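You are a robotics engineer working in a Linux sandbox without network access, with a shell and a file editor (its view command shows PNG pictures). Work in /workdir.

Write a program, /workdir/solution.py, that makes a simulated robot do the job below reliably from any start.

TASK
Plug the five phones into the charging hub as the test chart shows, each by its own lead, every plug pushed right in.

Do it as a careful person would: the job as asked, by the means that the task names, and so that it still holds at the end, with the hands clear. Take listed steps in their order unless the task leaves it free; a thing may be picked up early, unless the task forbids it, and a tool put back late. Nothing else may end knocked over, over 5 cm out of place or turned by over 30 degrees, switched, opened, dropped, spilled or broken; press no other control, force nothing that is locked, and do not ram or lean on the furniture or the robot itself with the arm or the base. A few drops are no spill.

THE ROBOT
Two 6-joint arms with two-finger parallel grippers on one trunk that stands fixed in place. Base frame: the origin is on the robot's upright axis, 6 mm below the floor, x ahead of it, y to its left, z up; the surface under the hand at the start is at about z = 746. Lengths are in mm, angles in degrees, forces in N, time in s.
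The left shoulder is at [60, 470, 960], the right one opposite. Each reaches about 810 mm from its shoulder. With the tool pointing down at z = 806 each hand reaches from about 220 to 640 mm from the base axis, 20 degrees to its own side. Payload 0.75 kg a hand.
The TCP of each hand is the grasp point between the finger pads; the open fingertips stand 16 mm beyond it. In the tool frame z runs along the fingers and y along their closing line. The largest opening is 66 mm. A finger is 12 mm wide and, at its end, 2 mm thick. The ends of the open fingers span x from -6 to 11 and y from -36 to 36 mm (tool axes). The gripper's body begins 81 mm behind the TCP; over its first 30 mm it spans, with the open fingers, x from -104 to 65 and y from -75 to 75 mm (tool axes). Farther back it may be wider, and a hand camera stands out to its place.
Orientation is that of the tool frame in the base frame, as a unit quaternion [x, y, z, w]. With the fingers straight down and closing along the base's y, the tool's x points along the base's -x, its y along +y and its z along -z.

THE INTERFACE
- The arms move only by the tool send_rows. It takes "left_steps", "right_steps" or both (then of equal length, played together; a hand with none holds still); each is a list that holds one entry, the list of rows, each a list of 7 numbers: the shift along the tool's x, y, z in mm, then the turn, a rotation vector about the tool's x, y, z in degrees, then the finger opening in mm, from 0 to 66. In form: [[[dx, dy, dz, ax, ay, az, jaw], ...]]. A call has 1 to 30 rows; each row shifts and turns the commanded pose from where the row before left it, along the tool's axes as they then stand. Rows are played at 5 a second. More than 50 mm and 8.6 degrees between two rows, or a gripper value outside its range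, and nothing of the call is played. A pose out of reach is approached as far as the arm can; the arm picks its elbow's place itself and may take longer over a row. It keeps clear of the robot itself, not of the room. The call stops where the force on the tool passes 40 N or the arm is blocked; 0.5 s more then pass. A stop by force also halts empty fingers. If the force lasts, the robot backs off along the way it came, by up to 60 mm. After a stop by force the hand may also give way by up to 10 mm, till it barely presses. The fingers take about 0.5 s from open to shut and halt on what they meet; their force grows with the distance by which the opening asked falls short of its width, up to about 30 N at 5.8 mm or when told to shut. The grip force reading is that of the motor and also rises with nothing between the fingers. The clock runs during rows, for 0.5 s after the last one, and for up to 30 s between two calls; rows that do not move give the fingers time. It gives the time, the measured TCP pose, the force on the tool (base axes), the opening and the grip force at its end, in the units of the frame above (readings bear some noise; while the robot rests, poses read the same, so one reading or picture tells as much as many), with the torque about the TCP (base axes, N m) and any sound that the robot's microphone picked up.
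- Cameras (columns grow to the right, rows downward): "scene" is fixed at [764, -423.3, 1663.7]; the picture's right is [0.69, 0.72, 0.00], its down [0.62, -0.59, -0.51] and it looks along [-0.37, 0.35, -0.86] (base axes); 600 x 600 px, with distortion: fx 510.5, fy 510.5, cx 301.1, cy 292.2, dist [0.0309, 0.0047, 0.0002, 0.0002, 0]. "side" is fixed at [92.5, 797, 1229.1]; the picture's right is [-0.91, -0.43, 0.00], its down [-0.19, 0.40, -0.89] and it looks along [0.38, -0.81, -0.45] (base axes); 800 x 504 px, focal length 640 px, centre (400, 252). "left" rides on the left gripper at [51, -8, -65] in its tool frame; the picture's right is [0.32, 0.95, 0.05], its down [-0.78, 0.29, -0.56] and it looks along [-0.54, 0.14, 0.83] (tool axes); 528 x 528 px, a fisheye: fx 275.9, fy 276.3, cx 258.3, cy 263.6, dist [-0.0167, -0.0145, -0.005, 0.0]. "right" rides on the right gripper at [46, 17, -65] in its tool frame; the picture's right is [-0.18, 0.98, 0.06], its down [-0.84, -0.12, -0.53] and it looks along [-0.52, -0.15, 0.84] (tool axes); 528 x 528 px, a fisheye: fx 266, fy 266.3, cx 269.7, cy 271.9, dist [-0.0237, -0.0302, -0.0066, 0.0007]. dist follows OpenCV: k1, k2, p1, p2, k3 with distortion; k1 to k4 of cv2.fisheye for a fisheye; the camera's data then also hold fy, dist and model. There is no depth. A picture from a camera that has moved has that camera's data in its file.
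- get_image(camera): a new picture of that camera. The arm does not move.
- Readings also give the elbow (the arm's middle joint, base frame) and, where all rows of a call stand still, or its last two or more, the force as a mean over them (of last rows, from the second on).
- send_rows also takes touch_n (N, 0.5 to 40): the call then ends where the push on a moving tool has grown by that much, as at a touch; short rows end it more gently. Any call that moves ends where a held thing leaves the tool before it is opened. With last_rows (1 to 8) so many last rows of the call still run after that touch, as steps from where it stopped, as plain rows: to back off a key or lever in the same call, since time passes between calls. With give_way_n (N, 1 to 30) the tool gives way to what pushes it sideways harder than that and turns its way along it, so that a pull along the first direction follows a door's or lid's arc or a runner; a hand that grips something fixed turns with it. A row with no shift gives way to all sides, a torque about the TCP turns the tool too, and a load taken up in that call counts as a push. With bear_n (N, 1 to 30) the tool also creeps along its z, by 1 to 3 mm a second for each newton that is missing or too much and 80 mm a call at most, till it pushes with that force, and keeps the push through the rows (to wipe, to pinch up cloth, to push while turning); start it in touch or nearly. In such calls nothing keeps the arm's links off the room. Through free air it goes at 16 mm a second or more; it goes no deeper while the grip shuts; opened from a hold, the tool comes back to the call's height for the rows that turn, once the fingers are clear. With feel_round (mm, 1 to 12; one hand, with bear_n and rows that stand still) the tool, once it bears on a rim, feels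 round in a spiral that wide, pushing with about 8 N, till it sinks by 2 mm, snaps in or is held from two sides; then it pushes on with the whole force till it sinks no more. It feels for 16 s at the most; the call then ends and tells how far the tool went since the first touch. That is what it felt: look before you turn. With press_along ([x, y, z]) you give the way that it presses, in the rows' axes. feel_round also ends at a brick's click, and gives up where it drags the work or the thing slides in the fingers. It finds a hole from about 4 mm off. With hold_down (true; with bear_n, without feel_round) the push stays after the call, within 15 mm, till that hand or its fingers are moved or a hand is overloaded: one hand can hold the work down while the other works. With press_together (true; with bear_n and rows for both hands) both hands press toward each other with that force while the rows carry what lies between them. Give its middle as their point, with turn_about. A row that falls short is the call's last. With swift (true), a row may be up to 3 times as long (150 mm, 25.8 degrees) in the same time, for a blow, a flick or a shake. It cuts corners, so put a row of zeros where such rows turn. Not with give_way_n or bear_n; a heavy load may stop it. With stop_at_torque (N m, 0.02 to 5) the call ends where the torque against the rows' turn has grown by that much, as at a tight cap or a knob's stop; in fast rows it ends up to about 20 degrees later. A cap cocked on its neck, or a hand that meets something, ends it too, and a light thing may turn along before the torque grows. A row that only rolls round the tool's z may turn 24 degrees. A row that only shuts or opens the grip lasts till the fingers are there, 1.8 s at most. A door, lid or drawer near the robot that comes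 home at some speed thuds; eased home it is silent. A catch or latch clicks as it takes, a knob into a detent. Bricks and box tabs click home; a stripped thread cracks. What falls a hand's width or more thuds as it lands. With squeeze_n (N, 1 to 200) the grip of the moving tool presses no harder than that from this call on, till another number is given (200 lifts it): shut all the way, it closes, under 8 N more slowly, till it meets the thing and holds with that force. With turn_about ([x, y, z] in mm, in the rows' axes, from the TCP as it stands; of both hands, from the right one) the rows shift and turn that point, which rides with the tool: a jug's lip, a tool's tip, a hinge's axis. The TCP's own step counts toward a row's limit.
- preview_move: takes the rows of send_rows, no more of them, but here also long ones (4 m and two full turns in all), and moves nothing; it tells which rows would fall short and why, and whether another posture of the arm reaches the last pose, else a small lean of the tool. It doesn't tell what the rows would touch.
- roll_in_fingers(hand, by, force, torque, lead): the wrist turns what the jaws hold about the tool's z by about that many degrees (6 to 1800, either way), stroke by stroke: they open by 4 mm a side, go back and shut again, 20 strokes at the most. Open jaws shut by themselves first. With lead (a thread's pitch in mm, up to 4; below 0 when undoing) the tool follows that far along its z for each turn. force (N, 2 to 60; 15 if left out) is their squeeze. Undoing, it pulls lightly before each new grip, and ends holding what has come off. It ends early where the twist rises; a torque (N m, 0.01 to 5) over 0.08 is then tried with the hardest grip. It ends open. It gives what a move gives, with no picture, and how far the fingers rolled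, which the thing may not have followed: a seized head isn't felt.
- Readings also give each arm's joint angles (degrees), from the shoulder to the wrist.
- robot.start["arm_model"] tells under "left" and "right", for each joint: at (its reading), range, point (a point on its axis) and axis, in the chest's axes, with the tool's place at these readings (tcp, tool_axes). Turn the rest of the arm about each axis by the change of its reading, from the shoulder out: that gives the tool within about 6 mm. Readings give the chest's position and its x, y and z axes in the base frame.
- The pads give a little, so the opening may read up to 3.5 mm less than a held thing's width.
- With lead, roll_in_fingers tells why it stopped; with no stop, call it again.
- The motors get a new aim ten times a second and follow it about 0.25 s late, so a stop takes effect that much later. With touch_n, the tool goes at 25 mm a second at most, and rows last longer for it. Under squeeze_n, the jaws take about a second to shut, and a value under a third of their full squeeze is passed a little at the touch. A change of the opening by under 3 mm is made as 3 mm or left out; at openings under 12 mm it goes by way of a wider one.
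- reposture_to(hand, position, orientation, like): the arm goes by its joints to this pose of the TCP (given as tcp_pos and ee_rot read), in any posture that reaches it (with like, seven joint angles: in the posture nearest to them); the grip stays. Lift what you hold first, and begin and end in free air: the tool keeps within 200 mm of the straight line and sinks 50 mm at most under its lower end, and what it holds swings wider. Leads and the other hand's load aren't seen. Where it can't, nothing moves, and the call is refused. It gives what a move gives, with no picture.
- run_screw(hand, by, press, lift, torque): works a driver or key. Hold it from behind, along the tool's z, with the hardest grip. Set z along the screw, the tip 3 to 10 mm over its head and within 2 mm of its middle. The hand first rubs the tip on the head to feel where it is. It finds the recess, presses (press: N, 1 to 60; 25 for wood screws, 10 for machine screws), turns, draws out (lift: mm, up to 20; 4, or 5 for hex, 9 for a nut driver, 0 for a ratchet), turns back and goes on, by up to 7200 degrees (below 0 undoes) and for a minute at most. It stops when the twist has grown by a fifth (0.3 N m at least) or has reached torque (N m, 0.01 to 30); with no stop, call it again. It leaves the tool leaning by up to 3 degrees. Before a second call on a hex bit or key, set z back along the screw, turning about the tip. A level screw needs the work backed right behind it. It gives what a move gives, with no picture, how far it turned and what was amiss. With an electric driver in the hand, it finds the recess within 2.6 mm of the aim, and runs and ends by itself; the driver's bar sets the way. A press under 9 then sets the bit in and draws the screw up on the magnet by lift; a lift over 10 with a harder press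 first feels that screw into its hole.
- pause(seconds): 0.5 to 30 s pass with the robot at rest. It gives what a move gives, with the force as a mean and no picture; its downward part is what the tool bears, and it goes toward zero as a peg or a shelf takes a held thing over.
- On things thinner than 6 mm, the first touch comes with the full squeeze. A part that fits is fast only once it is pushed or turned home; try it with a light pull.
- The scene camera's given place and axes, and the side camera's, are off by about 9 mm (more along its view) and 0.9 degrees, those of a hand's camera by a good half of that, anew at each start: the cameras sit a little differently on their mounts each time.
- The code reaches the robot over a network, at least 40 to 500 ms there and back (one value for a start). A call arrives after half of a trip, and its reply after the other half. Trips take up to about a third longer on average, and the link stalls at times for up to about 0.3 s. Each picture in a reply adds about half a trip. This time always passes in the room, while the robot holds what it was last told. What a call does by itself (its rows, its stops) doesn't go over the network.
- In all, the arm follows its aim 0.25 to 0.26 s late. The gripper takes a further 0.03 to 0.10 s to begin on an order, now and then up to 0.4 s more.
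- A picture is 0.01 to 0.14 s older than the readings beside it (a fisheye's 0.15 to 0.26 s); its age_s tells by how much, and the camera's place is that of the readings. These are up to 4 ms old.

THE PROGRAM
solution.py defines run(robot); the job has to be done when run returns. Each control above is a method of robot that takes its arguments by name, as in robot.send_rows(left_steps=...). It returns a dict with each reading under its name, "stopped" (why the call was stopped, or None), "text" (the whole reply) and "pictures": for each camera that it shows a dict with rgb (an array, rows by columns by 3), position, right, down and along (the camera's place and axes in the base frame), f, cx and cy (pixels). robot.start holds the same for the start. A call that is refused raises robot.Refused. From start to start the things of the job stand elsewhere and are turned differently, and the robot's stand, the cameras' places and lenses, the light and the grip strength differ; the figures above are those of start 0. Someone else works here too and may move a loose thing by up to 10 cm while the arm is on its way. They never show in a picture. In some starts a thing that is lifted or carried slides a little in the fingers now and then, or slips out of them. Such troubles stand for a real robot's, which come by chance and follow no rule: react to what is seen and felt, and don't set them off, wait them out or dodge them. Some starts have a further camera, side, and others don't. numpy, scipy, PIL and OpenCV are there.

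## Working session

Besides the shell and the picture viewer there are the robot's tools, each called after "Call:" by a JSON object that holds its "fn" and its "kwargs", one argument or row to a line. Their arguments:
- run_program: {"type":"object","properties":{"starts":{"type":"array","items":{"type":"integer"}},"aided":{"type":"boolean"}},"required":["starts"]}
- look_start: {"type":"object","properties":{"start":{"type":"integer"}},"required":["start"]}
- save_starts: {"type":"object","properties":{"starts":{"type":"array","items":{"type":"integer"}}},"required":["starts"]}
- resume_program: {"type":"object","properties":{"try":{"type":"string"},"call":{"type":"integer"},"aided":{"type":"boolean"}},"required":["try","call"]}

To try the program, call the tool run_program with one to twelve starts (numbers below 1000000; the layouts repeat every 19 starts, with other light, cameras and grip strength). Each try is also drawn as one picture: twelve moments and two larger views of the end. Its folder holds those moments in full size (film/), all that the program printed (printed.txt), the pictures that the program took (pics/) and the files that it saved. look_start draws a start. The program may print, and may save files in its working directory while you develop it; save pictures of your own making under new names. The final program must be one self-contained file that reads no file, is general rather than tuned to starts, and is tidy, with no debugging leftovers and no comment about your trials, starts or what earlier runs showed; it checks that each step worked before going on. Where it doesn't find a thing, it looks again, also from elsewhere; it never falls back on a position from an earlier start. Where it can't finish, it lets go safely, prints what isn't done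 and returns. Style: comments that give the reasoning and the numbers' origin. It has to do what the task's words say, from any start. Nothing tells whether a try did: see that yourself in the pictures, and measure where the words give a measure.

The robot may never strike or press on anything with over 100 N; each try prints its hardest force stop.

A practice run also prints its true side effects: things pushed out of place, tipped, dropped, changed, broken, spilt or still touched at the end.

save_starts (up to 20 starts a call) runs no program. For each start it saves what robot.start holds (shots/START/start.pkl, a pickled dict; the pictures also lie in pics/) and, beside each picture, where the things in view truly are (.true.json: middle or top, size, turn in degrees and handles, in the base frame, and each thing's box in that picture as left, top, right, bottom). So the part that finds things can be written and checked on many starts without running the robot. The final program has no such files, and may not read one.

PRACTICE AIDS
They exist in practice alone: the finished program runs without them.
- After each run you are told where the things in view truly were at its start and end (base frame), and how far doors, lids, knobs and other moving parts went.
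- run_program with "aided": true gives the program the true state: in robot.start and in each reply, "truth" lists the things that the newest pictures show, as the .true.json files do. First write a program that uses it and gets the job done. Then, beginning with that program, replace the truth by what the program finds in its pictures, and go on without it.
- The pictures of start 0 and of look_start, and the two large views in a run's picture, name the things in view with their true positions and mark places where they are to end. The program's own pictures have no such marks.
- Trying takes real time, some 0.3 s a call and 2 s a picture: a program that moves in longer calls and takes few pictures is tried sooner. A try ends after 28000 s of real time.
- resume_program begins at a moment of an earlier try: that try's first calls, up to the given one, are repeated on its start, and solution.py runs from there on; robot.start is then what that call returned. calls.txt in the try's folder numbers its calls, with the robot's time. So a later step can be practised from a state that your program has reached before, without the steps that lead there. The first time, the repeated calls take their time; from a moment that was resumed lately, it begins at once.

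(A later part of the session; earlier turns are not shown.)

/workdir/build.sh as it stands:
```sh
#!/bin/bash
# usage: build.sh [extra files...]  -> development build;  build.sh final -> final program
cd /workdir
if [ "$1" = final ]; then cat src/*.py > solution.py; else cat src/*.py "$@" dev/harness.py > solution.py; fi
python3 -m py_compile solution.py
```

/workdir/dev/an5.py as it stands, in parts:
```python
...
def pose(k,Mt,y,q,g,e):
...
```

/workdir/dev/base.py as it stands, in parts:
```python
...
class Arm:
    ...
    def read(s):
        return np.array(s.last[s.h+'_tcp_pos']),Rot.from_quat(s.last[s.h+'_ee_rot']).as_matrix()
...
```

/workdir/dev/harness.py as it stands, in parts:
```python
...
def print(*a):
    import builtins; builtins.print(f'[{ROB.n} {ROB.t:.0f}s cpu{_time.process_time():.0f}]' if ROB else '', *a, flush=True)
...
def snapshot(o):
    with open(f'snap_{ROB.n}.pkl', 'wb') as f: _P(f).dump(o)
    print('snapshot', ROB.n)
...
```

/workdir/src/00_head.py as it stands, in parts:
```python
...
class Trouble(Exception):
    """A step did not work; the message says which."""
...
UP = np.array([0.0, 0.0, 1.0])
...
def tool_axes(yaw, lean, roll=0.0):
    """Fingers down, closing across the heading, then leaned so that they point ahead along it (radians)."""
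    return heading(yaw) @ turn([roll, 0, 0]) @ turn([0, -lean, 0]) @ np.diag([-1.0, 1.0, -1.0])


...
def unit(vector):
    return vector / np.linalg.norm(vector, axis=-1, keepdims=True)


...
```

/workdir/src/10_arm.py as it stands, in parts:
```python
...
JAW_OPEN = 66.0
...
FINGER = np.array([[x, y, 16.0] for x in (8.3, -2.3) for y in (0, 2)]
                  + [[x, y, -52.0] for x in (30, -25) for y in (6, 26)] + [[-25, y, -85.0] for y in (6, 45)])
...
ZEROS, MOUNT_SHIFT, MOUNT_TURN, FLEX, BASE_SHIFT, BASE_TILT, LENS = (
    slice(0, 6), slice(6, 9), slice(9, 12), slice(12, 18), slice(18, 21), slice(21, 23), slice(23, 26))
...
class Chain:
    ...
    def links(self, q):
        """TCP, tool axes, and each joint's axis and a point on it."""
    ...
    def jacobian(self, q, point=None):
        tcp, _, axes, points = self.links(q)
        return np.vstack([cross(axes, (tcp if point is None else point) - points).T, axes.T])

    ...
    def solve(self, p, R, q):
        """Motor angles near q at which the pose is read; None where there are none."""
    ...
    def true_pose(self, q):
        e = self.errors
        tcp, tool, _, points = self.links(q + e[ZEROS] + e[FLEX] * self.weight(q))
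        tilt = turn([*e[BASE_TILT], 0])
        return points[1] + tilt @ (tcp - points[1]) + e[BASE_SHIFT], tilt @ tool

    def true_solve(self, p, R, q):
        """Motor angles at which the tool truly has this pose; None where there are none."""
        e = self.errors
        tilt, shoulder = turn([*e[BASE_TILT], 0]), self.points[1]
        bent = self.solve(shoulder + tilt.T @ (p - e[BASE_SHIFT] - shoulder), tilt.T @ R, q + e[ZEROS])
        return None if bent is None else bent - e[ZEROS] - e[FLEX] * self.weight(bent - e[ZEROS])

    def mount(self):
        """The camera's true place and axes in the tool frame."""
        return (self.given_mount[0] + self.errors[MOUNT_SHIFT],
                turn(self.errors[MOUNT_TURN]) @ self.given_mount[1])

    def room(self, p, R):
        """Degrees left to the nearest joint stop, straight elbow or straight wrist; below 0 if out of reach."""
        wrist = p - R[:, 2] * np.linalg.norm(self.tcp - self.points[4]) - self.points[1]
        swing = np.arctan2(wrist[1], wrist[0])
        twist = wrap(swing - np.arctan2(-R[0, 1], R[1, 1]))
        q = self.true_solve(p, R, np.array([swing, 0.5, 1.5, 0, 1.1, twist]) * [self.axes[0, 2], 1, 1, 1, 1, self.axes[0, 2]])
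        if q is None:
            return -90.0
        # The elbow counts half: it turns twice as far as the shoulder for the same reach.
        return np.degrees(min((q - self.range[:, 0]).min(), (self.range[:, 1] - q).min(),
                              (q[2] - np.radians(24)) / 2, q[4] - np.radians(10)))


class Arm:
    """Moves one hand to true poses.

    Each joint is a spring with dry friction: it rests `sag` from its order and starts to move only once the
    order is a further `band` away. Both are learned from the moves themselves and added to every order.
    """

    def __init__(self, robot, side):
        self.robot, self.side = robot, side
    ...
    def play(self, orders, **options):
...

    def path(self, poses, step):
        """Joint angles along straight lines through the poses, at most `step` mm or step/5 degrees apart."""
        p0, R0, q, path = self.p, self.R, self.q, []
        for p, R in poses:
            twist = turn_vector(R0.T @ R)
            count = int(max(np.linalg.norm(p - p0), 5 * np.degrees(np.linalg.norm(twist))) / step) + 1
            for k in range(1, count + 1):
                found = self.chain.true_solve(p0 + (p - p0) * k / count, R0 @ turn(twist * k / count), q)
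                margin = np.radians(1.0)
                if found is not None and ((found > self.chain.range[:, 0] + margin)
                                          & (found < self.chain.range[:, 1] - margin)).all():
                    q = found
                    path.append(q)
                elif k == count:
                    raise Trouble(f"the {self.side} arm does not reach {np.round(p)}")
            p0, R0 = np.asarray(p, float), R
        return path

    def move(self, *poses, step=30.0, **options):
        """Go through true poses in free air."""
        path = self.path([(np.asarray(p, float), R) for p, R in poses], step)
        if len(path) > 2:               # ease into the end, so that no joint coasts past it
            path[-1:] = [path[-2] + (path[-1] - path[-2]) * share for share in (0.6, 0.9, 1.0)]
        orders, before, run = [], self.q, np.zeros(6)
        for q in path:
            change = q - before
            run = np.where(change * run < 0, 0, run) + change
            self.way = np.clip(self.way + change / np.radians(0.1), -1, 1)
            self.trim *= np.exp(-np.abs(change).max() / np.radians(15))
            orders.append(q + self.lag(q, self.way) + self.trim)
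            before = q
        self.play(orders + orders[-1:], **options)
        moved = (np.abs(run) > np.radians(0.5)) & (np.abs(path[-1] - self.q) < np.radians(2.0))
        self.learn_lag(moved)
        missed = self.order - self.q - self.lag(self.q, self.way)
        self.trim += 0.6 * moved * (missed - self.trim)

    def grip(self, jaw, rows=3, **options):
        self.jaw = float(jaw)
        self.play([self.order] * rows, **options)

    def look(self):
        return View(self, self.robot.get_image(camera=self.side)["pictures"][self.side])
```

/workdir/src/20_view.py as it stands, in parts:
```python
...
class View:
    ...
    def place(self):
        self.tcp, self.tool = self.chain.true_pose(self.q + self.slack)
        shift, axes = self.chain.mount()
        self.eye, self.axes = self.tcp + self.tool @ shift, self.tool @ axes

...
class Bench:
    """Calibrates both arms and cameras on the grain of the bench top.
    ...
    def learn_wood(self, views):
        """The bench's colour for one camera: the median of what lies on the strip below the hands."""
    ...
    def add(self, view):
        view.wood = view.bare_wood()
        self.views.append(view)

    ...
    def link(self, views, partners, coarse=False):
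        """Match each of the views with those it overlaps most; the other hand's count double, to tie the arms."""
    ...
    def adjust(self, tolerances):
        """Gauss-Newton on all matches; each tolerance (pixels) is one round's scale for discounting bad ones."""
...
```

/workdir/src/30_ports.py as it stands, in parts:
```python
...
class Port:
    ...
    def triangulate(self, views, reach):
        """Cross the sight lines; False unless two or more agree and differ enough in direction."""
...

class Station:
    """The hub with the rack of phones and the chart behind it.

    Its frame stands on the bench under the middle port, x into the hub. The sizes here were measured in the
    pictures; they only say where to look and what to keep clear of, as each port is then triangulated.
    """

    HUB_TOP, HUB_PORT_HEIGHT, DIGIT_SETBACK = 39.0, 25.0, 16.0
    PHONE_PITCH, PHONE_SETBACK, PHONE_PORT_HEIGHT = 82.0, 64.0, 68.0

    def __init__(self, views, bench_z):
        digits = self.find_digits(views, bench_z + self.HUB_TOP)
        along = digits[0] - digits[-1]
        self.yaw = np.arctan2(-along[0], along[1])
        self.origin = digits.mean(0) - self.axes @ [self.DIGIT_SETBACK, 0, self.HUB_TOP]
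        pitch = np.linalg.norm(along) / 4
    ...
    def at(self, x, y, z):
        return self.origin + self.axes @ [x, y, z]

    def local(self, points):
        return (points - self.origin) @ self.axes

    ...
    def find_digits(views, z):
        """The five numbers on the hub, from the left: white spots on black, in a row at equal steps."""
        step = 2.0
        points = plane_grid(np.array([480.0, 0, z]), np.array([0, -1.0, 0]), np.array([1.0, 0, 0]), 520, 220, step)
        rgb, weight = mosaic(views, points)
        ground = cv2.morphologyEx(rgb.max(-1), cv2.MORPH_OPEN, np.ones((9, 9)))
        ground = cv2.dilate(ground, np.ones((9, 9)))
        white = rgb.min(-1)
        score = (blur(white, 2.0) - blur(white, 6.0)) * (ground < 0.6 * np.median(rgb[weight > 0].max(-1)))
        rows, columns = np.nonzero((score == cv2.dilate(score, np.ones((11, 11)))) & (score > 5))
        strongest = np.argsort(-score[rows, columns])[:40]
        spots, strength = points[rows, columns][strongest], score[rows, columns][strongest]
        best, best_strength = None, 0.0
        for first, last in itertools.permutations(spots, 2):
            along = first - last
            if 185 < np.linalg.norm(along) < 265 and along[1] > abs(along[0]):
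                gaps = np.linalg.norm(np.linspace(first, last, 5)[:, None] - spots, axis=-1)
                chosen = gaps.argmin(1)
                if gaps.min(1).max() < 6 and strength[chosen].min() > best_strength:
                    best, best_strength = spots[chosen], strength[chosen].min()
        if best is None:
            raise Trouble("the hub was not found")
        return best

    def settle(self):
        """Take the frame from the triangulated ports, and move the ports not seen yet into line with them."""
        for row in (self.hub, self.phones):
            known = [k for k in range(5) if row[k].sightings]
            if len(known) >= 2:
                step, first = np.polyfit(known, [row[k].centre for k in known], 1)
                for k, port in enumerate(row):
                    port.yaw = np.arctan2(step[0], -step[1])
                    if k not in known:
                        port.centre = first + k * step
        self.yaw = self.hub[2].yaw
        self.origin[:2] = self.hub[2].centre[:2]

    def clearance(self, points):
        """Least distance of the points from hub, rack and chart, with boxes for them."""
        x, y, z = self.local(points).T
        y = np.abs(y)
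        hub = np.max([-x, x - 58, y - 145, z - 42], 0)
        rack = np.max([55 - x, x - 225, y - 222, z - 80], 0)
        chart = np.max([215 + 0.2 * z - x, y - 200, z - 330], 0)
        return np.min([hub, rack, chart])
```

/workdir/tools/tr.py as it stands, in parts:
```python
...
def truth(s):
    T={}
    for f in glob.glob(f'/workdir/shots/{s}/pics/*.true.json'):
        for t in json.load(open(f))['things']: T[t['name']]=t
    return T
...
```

View /workdir/v/a.png

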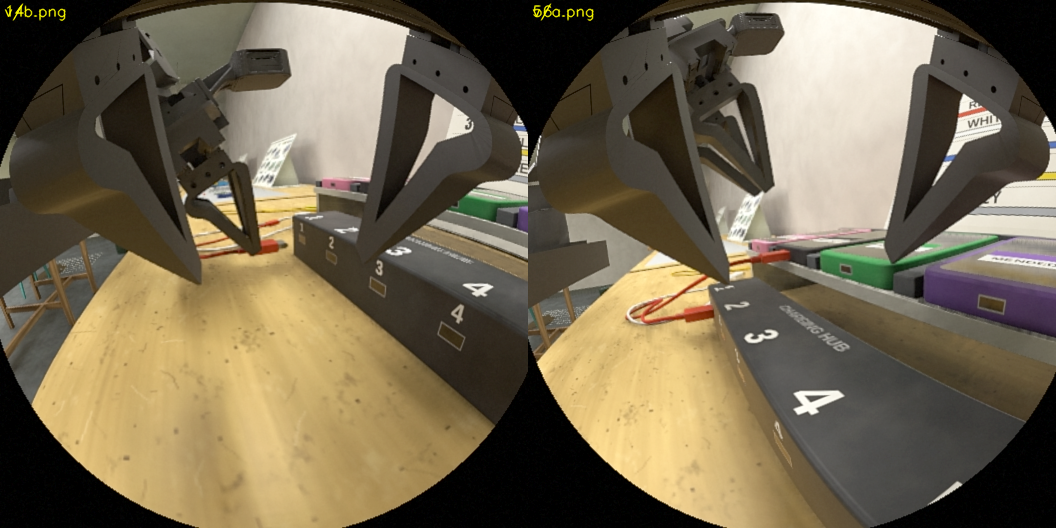

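```bash
cd /workdir; python3 - <<'E'
s=open('src/10_arm.py').read()
a=s.index("    def room(self, p, R):");b=s.index("class Arm:")
s=s[:a]+'''    def postures(self, p, R):
        """The motor angles, wrist bent one way and the other, at which the tool truly has this pose."""
        upper, fore = self.points[2] - self.points[1], self.points[4] - self.points[2]
        wrist = p - R[:, 2] * np.linalg.norm(self.tcp - self.points[4]) - self.points[1]
        a, b, d = np.linalg.norm([upper, fore, wrist], axis=1)
        if not 100 < d < a + b:
            return []
        upper, fore, line = (np.arctan2(np.hypot(v[0], v[1]), v[2]) for v in (upper, fore, wrist))
        shoulder = line - np.arccos((a * a + d * d - b * b) / (2 * a * d)) - upper
        elbow = line + np.arccos((b * b + d * d - a * a) / (2 * b * d)) - fore - shoulder
        q = np.array([np.arctan2(wrist[1], wrist[0]) * self.axes[0, 2], self.at[1] + shoulder, self.at[2] + elbow, 0, 0, 0])
        _, tool, axes, _ = self.links(q)
        M, senses = tool.T @ R, np.sign((axes[3:] * tool.T[[2, 1, 2]]).sum(1))
        found = []
        for way in (1, -1):
            q[3:] = senses * [np.arctan2(way * M[1, 2], way * M[0, 2]), way * np.arccos(np.clip(M[2, 2], -1, 1)),
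                              np.arctan2(way * M[2, 1], -way * M[2, 0])]
            found.append(self.true_solve(p, R, q - self.errors[ZEROS]))
        return [q for q in found if q is not None and self.margin(q) > 1.5]

    def margin(self, q):
        return np.degrees(min((q - self.range[:, 0]).min(), (self.range[:, 1] - q).min()))

    def room(self, p, R):
        """Degrees left to the nearest joint stop, straight elbow or straight wrist; below 0 if out of reach."""
        # The elbow counts half: it turns twice as far as the shoulder for the same reach.
        return max((min(self.margin(q), (np.degrees(q[2]) - 24) / 2, abs(np.degrees(q[4])) - 4)
                    for q in self.postures(p, R)), default=-90.0)


'''+s[b:]
a=s.index("    def path(self, poses, step):");b=s.index("        if len(path) > 2: ")
s=s[:a]+'''    def path(self, points, R, step=30.0):
        """Joint angles that lead the TCP in straight lines through the points and leave the tool with axes R.

        On the way the wrist's joints just turn evenly. Holding the tool's axes to a course instead would whip
        the forearm round whenever the wrist comes near to straight.
        """
        def effort(q):
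            return abs(q[3] - self.q[3]) + 4 * max(0.0, abs(q[3]) - 1.7)

        goal = min(self.chain.postures(np.asarray(points[-1], float), R), key=effort, default=None)
        if goal is None:
            raise Trouble(f"the {self.side} arm does not reach {np.round(points[-1])}")
        corners = np.array([self.p, *points], float)
        lengths = np.linalg.norm(np.diff(corners, axis=0), axis=1) + 1e-6
        turning = lengths.copy()
        if len(lengths) > 2:            # rise and descend with hardly any turning
            turning[[0, -1]] *= 0.15
        shares = np.r_[0, np.cumsum(turning)] / turning.sum()
        low, high = self.chain.range[:3, 0] + [0.04, 0.04, 0.35], self.chain.range[:3, 1] - 0.04
        path = []
        for k, length in enumerate(lengths):
            swing = np.degrees(np.abs(goal - self.q).max()) * (shares[k + 1] - shares[k])
            for part in np.linspace(0, 1, int(max(length / step, swing / 7)) + 2)[1:]:
                q = self.q + (goal - self.q) * (shares[k] + part * (shares[k + 1] - shares[k]))
                for _ in range(3):
                    J = self.chain.jacobian(q)[:3, :3]
                    miss = corners[k] + part * (corners[k + 1] - corners[k]) - self.chain.true_pose(q)[0]
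                    q[:3] = np.clip(q[:3] + np.linalg.solve(J.T @ J + 100 * np.eye(3), J.T @ miss), low, high)
                path.append(q)
        return path[:-1] + [goal]

    def move(self, p, R, step=30.0):
        self.follow(self.path([p], R, step))

    def follow(self, path):
        """Go through joint angles in free air."""
'''+s[b:]
s=s.replace("self.play(orders + orders[-1:], **options)","self.play(orders + orders[-1:])")
open('src/10_arm.py','w').write(s)

s=open('src/30_ports.py').read()
a=s.index("        rows, columns = np.nonzero((score ==");b=s.index("    def settle")
s=s[:a]+'''        row = row_of_five(score, 5.0, (46 / step, 66 / step), axis=1)
        if row is None:
            raise Trouble("the hub was not found")
        return points[row[:, 0], row[:, 1]]

'''+s[b:]
s=s.replace('''class Station:''','''def row_of_five(score, least, pitches, axis):
    """Indices of five peaks of a map that follow each other at equal steps, roughly along one of its axes."""
    spots = np.argwhere((score == cv2.dilate(score, np.ones((11, 11)))) & (score > least))
    spots = spots[np.argsort(-score[tuple(spots.T)])[:40]]
    best = None
    for first, last in itertools.permutations(spots, 2):
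        along = last - first
        if along[axis] > 2 * abs(along[1 - axis]) and pitches[0] < np.hypot(*along) / 4 < pitches[1]:
            gaps = np.linalg.norm(np.linspace(first, last, 5)[:, None] - spots, axis=-1)
            chosen = spots[gaps.argmin(1)]
            if gaps.min(1).max() < 3.2 and score[tuple(chosen.T)].min() > least:
                best, least = chosen, score[tuple(chosen.T)].min()
    return best


class Station:''').replace("39.0, 25.0, 16.0","39.0, 25.0, 14.5").replace("chart = np.max([215 + 0.2 * z - x, y - 200, z - 330], 0)","chart = np.max([200 + 0.2 * z - x, y - 330, z - 330], 0)")
open('src/30_ports.py','w').write(s)
E
cat > src/60_looking.py <<'E'
# ---------------------------------------------------------------- moving about and looking

# The hand's outermost parts in the tool frame, from the task's figures: fingertips, rails, brackets, camera.
HAND = np.array([[x, sense * y, z] for sense in (1, -1) for x, y, z in
                 [(-104, 25, -81), (65, 35, -81), (30, 75, -81), (-30, 75, -81), (55, 25, -62)]], float)

# Calibration postures of the left hand (x, y, height over the bench, yaw, lean, roll); the right one mirrors
# them. They turn every joint widely, yet stay high above the near half of the bench, where nothing tall stands.
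SURVEY = [(340, 200, 240, 0, 0, 0), (360, 300, 230, 0, -10, 0), (380, 430, 210, -20, -10, -10),
          (480, 470, 190, -40, 0, 0), (520, 480, 180, -10, 12, 10), (500, 370, 170, 20, 15, 0),
          (470, 310, 170, 45, -5, -10), (420, 330, 150, 30, -20, 10), (400, 400, 120, 0, -25, -15),
          (370, 260, 130, -30, -10, 15), (360, 150, 150, -50, 0, 0), (370, 60, 170, -20, -10, 0),
          (380, 20, 200, 0, 10, 0), (440, 130, 200, 0, 10, 0)]


class Workshop:
    """Both arms and what is known of the place. Only one hand is out at a time; the other waits aloft."""

    def __init__(self, robot):
        self.arms = [Arm(robot, "left"), Arm(robot, "right")]
        self.bench = Bench(self.arms)
        self.station = None

    def clearance(self, p, R, jaw):
        """Least distance of the fingers from the station, and of the rest of the hand from station and bench."""
        finger = FINGER[:8] + [0, jaw / 2, 0]
        finger = np.concatenate([finger[:4] + share * (finger[4:] - finger[:4]) for share in (0, 0.33, 0.67, 1)])
        fingers, body = p + np.r_[finger, finger * [1, -1, 1]] @ R.T, p + HAND @ R.T
        return min(self.station.clearance(np.r_[fingers, body]), body[:, 2].min() - self.bench.z - 8)

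    def park(self, arm):
        home = np.array([330, arm.sign * 430, self.bench.z + 290])
        if np.linalg.norm(arm.p - home) > 30:
            above = np.r_[arm.p[:2], max(arm.p[2], self.bench.z + 120)]
            arm.follow(arm.path([above, home - 10 * UP, home], tool_axes(0, 0), step=40))

    def travel(self, arm, p, R, height=0.0, by=(), step=30.0):
        """Rise, cross (by way of the points `by`) and descend, as low as keeps the hand clear of the station."""
        for other in self.arms:
            if other is not arm:
                self.park(other)
        jaw = max(arm.jaw, arm.width)
        wanted = min(12.0, self.clearance(p, R, jaw) - 4, self.clearance(arm.p, arm.R, jaw) - 4)
        for lift in (0, 25, 50, 80, 120):
            top = max(arm.p[2], p[2], self.bench.z + height) + lift
            path = arm.path([np.r_[point[:2], top] for point in (arm.p, *by, p)] + [p], R, step)
            if all(self.clearance(*arm.chain.true_pose(q), jaw) > wanted for q in path):
                return arm.follow(path)
        raise Trouble(f"the {arm.side} hand has no clear way to {np.round(p)}")

    def look_at(self, target, distance, slant, yaws, leans, arms=None):
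        """Picture of a point from the first pose within reach; None if there is none.

        The point is to lie `distance` from the camera and `slant` degrees ahead of the fingers' direction:
        at 30 it shows between the fingertips, below that in the free half of the picture.
        """
        nearest = sorted(arms or self.arms, key=lambda arm: np.linalg.norm(arm.chain.points[1] - target))
        for lean, yaw, arm in itertools.product(leans, yaws, nearest):
            eye, R = arm.chain.mount()[0], tool_axes(yaw, np.radians(lean))
            ray = unit(np.array([-np.sin(np.radians(slant)), -eye[1] / 130, np.cos(np.radians(slant))]))
            p = target - R @ (eye + distance * ray)
            if arm.chain.room(p, R) > 3 and self.clearance(p, R, JAW_OPEN) > 10 and p[2] > self.bench.z + 40:
                self.travel(arm, p, R, height=65)
                if arm.jaw < JAW_OPEN:
                    arm.grip(JAW_OPEN)
                return arm.look()
        return None

    def calibrate(self):
        for arm in self.arms:
            self.park(arm)
        for arm in self.arms:
            views = []
            for x, y, height, yaw, lean, roll in SURVEY:
                arm.move([x, arm.sign * y, self.bench.z + height],
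                         tool_axes(*np.radians([arm.sign * yaw, lean, arm.sign * roll])))
                views.append(arm.look())
            self.park(arm)
            self.bench.learn_wood(views)
            for view in views:
                self.bench.add(view)
        if not any(self.bench.calibrate() < 0.3 for _ in range(3)):
            raise Trouble("the hand cameras could not be calibrated on the bench")

    def find_station(self):
        """From the calibration views; failing that, from a further row of views along the bench."""
        views = list(self.bench.views)
        for y in (60, 180, 300, None):
            try:
                self.station = Station(views, self.bench.z)
                return
            except Trouble:
                if y is None:
                    raise
            for arm in self.arms:
                arm.move([430, arm.sign * y, self.bench.z + 240], tool_axes(0, 0))
                views.append(arm.look())
                self.park(arm)

    def add_views(self, views):
        """Tie further views into the calibration, which also gives each its own exact pose."""
        views = [view for view in views if view]
        for view in views:
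            self.bench.add(view)
        self.bench.link(views, 4)
        self.bench.adjust([2, 0.6, 0.3])
        return views

    def view_port(self, port, swing, distance=140, arms=None):
        yaws = port.yaw + np.radians(swing + np.array([0, 10, -10]))
        return self.look_at(port.centre, distance, 33, yaws, (15, 22, 30), arms)

    def map_ports(self):
        """Each hand looks at the three phones and three hub ports on its side; then at any still unsure."""
        station, views = self.station, []
        for arm, order in zip(self.arms, (1, -1)):
            for k, port in enumerate(station.phones[::order][:3] + station.hub[::order][2::-1]):
                views.append(self.view_port(port, -arm.sign * (20 if k % 2 == 0 else 0), arms=[arm]))
        views = self.add_views(views)
        for reach in ([12, 7], [4, 3]):
            for port in station.hub + station.phones:
                port.triangulate(views, reach)
            station.settle()
        for port in station.hub + station.phones:
            if len(port.sightings) < 3:
                self.remap_port(port, views)
        station.settle()

    def remap_port(self, port, views=()):
        views = list(views)
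        for swing, distance in ((18, 140), (-18, 140), (0, 130), (30, 160), (-30, 160)):
            views += self.add_views([self.view_port(port, swing, distance)])
            if port.triangulate(views, [6, 4]):
                return
        raise Trouble(f"{port.name} was not found")


E
cat > dev/exp_map.py <<'E'
def run(robot):
    w=Workshop(robot);w.calibrate();print(w.bench.z);w.find_station();st=w.station;print(st.origin,np.degrees(st.yaw));w.map_ports()
    for p in st.hub+st.phones:print(p.name,st.local(p.centre),len(p.sightings),np.degrees(p.yaw))
    snapshot(w)
    for y in (60,-60,0):
        print('chart',y,w.look_at(st.at(290,y,170),380,55,st.yaw+np.radians([0,10,-10,20,-20]),(25,30)) is not None)
    for name,t in list(robot.truth.items()):
        if 'plug' not in name:continue
        c=np.array(t['centre']);yaw=np.radians(t['yaw']+90);arm=min(w.arms,key=lambda a:np.linalg.norm(a.chain.points[1]-c))
        rad=np.arctan2(*(c-arm.chain.points[1])[1::-1])
        v=w.look_at(c,170,15,[yaw,0,rad],(-10,0,10,20,30,40),[arm]);print('A',name,v is not None)
        for lean in (30,25,35,20,40):
            R=tool_axes(yaw,np.radians(lean));p=c-R@[8,0,16]+UP*35
            if arm.chain.room(p,R)>3 and w.clearance(p,R,40)>5:
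                arm.jaw=40.;w.travel(arm,p,R);arm.look();print('B',name,lean,arm.p-p,np.degrees(arm.q));break
    for arm in w.arms:w.park(arm)
E
cat dev/mock.py | head -40; ./build.sh dev/exp_map.py
```

```text
from replay import *
from scipy.spatial.transform import Rotation as Rot
class Mock:
    class Refused(Exception):pass
    def __init__(s,S,n=0):
        s.start=pickle.load(open(f'/workdir/shots/{n}/start.pkl','rb'))
if __name__=='__main__':
    S=load_src(['/workdir/dev/exp_survey.py']);r=Mock(S)
    for h in('left','right'):
        a=S.Arm(r,h)
        print([round(a.chain.room(np.array([x,a.sign*y,742+hh]),S.tool_axes(*np.radians([ya*a.sign,le,ro*a.sign])))) for x,y,hh,ya,le,ro in S.SURVEY])
        print(len(a.rows(a.path([(np.array([330,a.sign*400,1000]),S.tool_axes(0,0))],30))))
```

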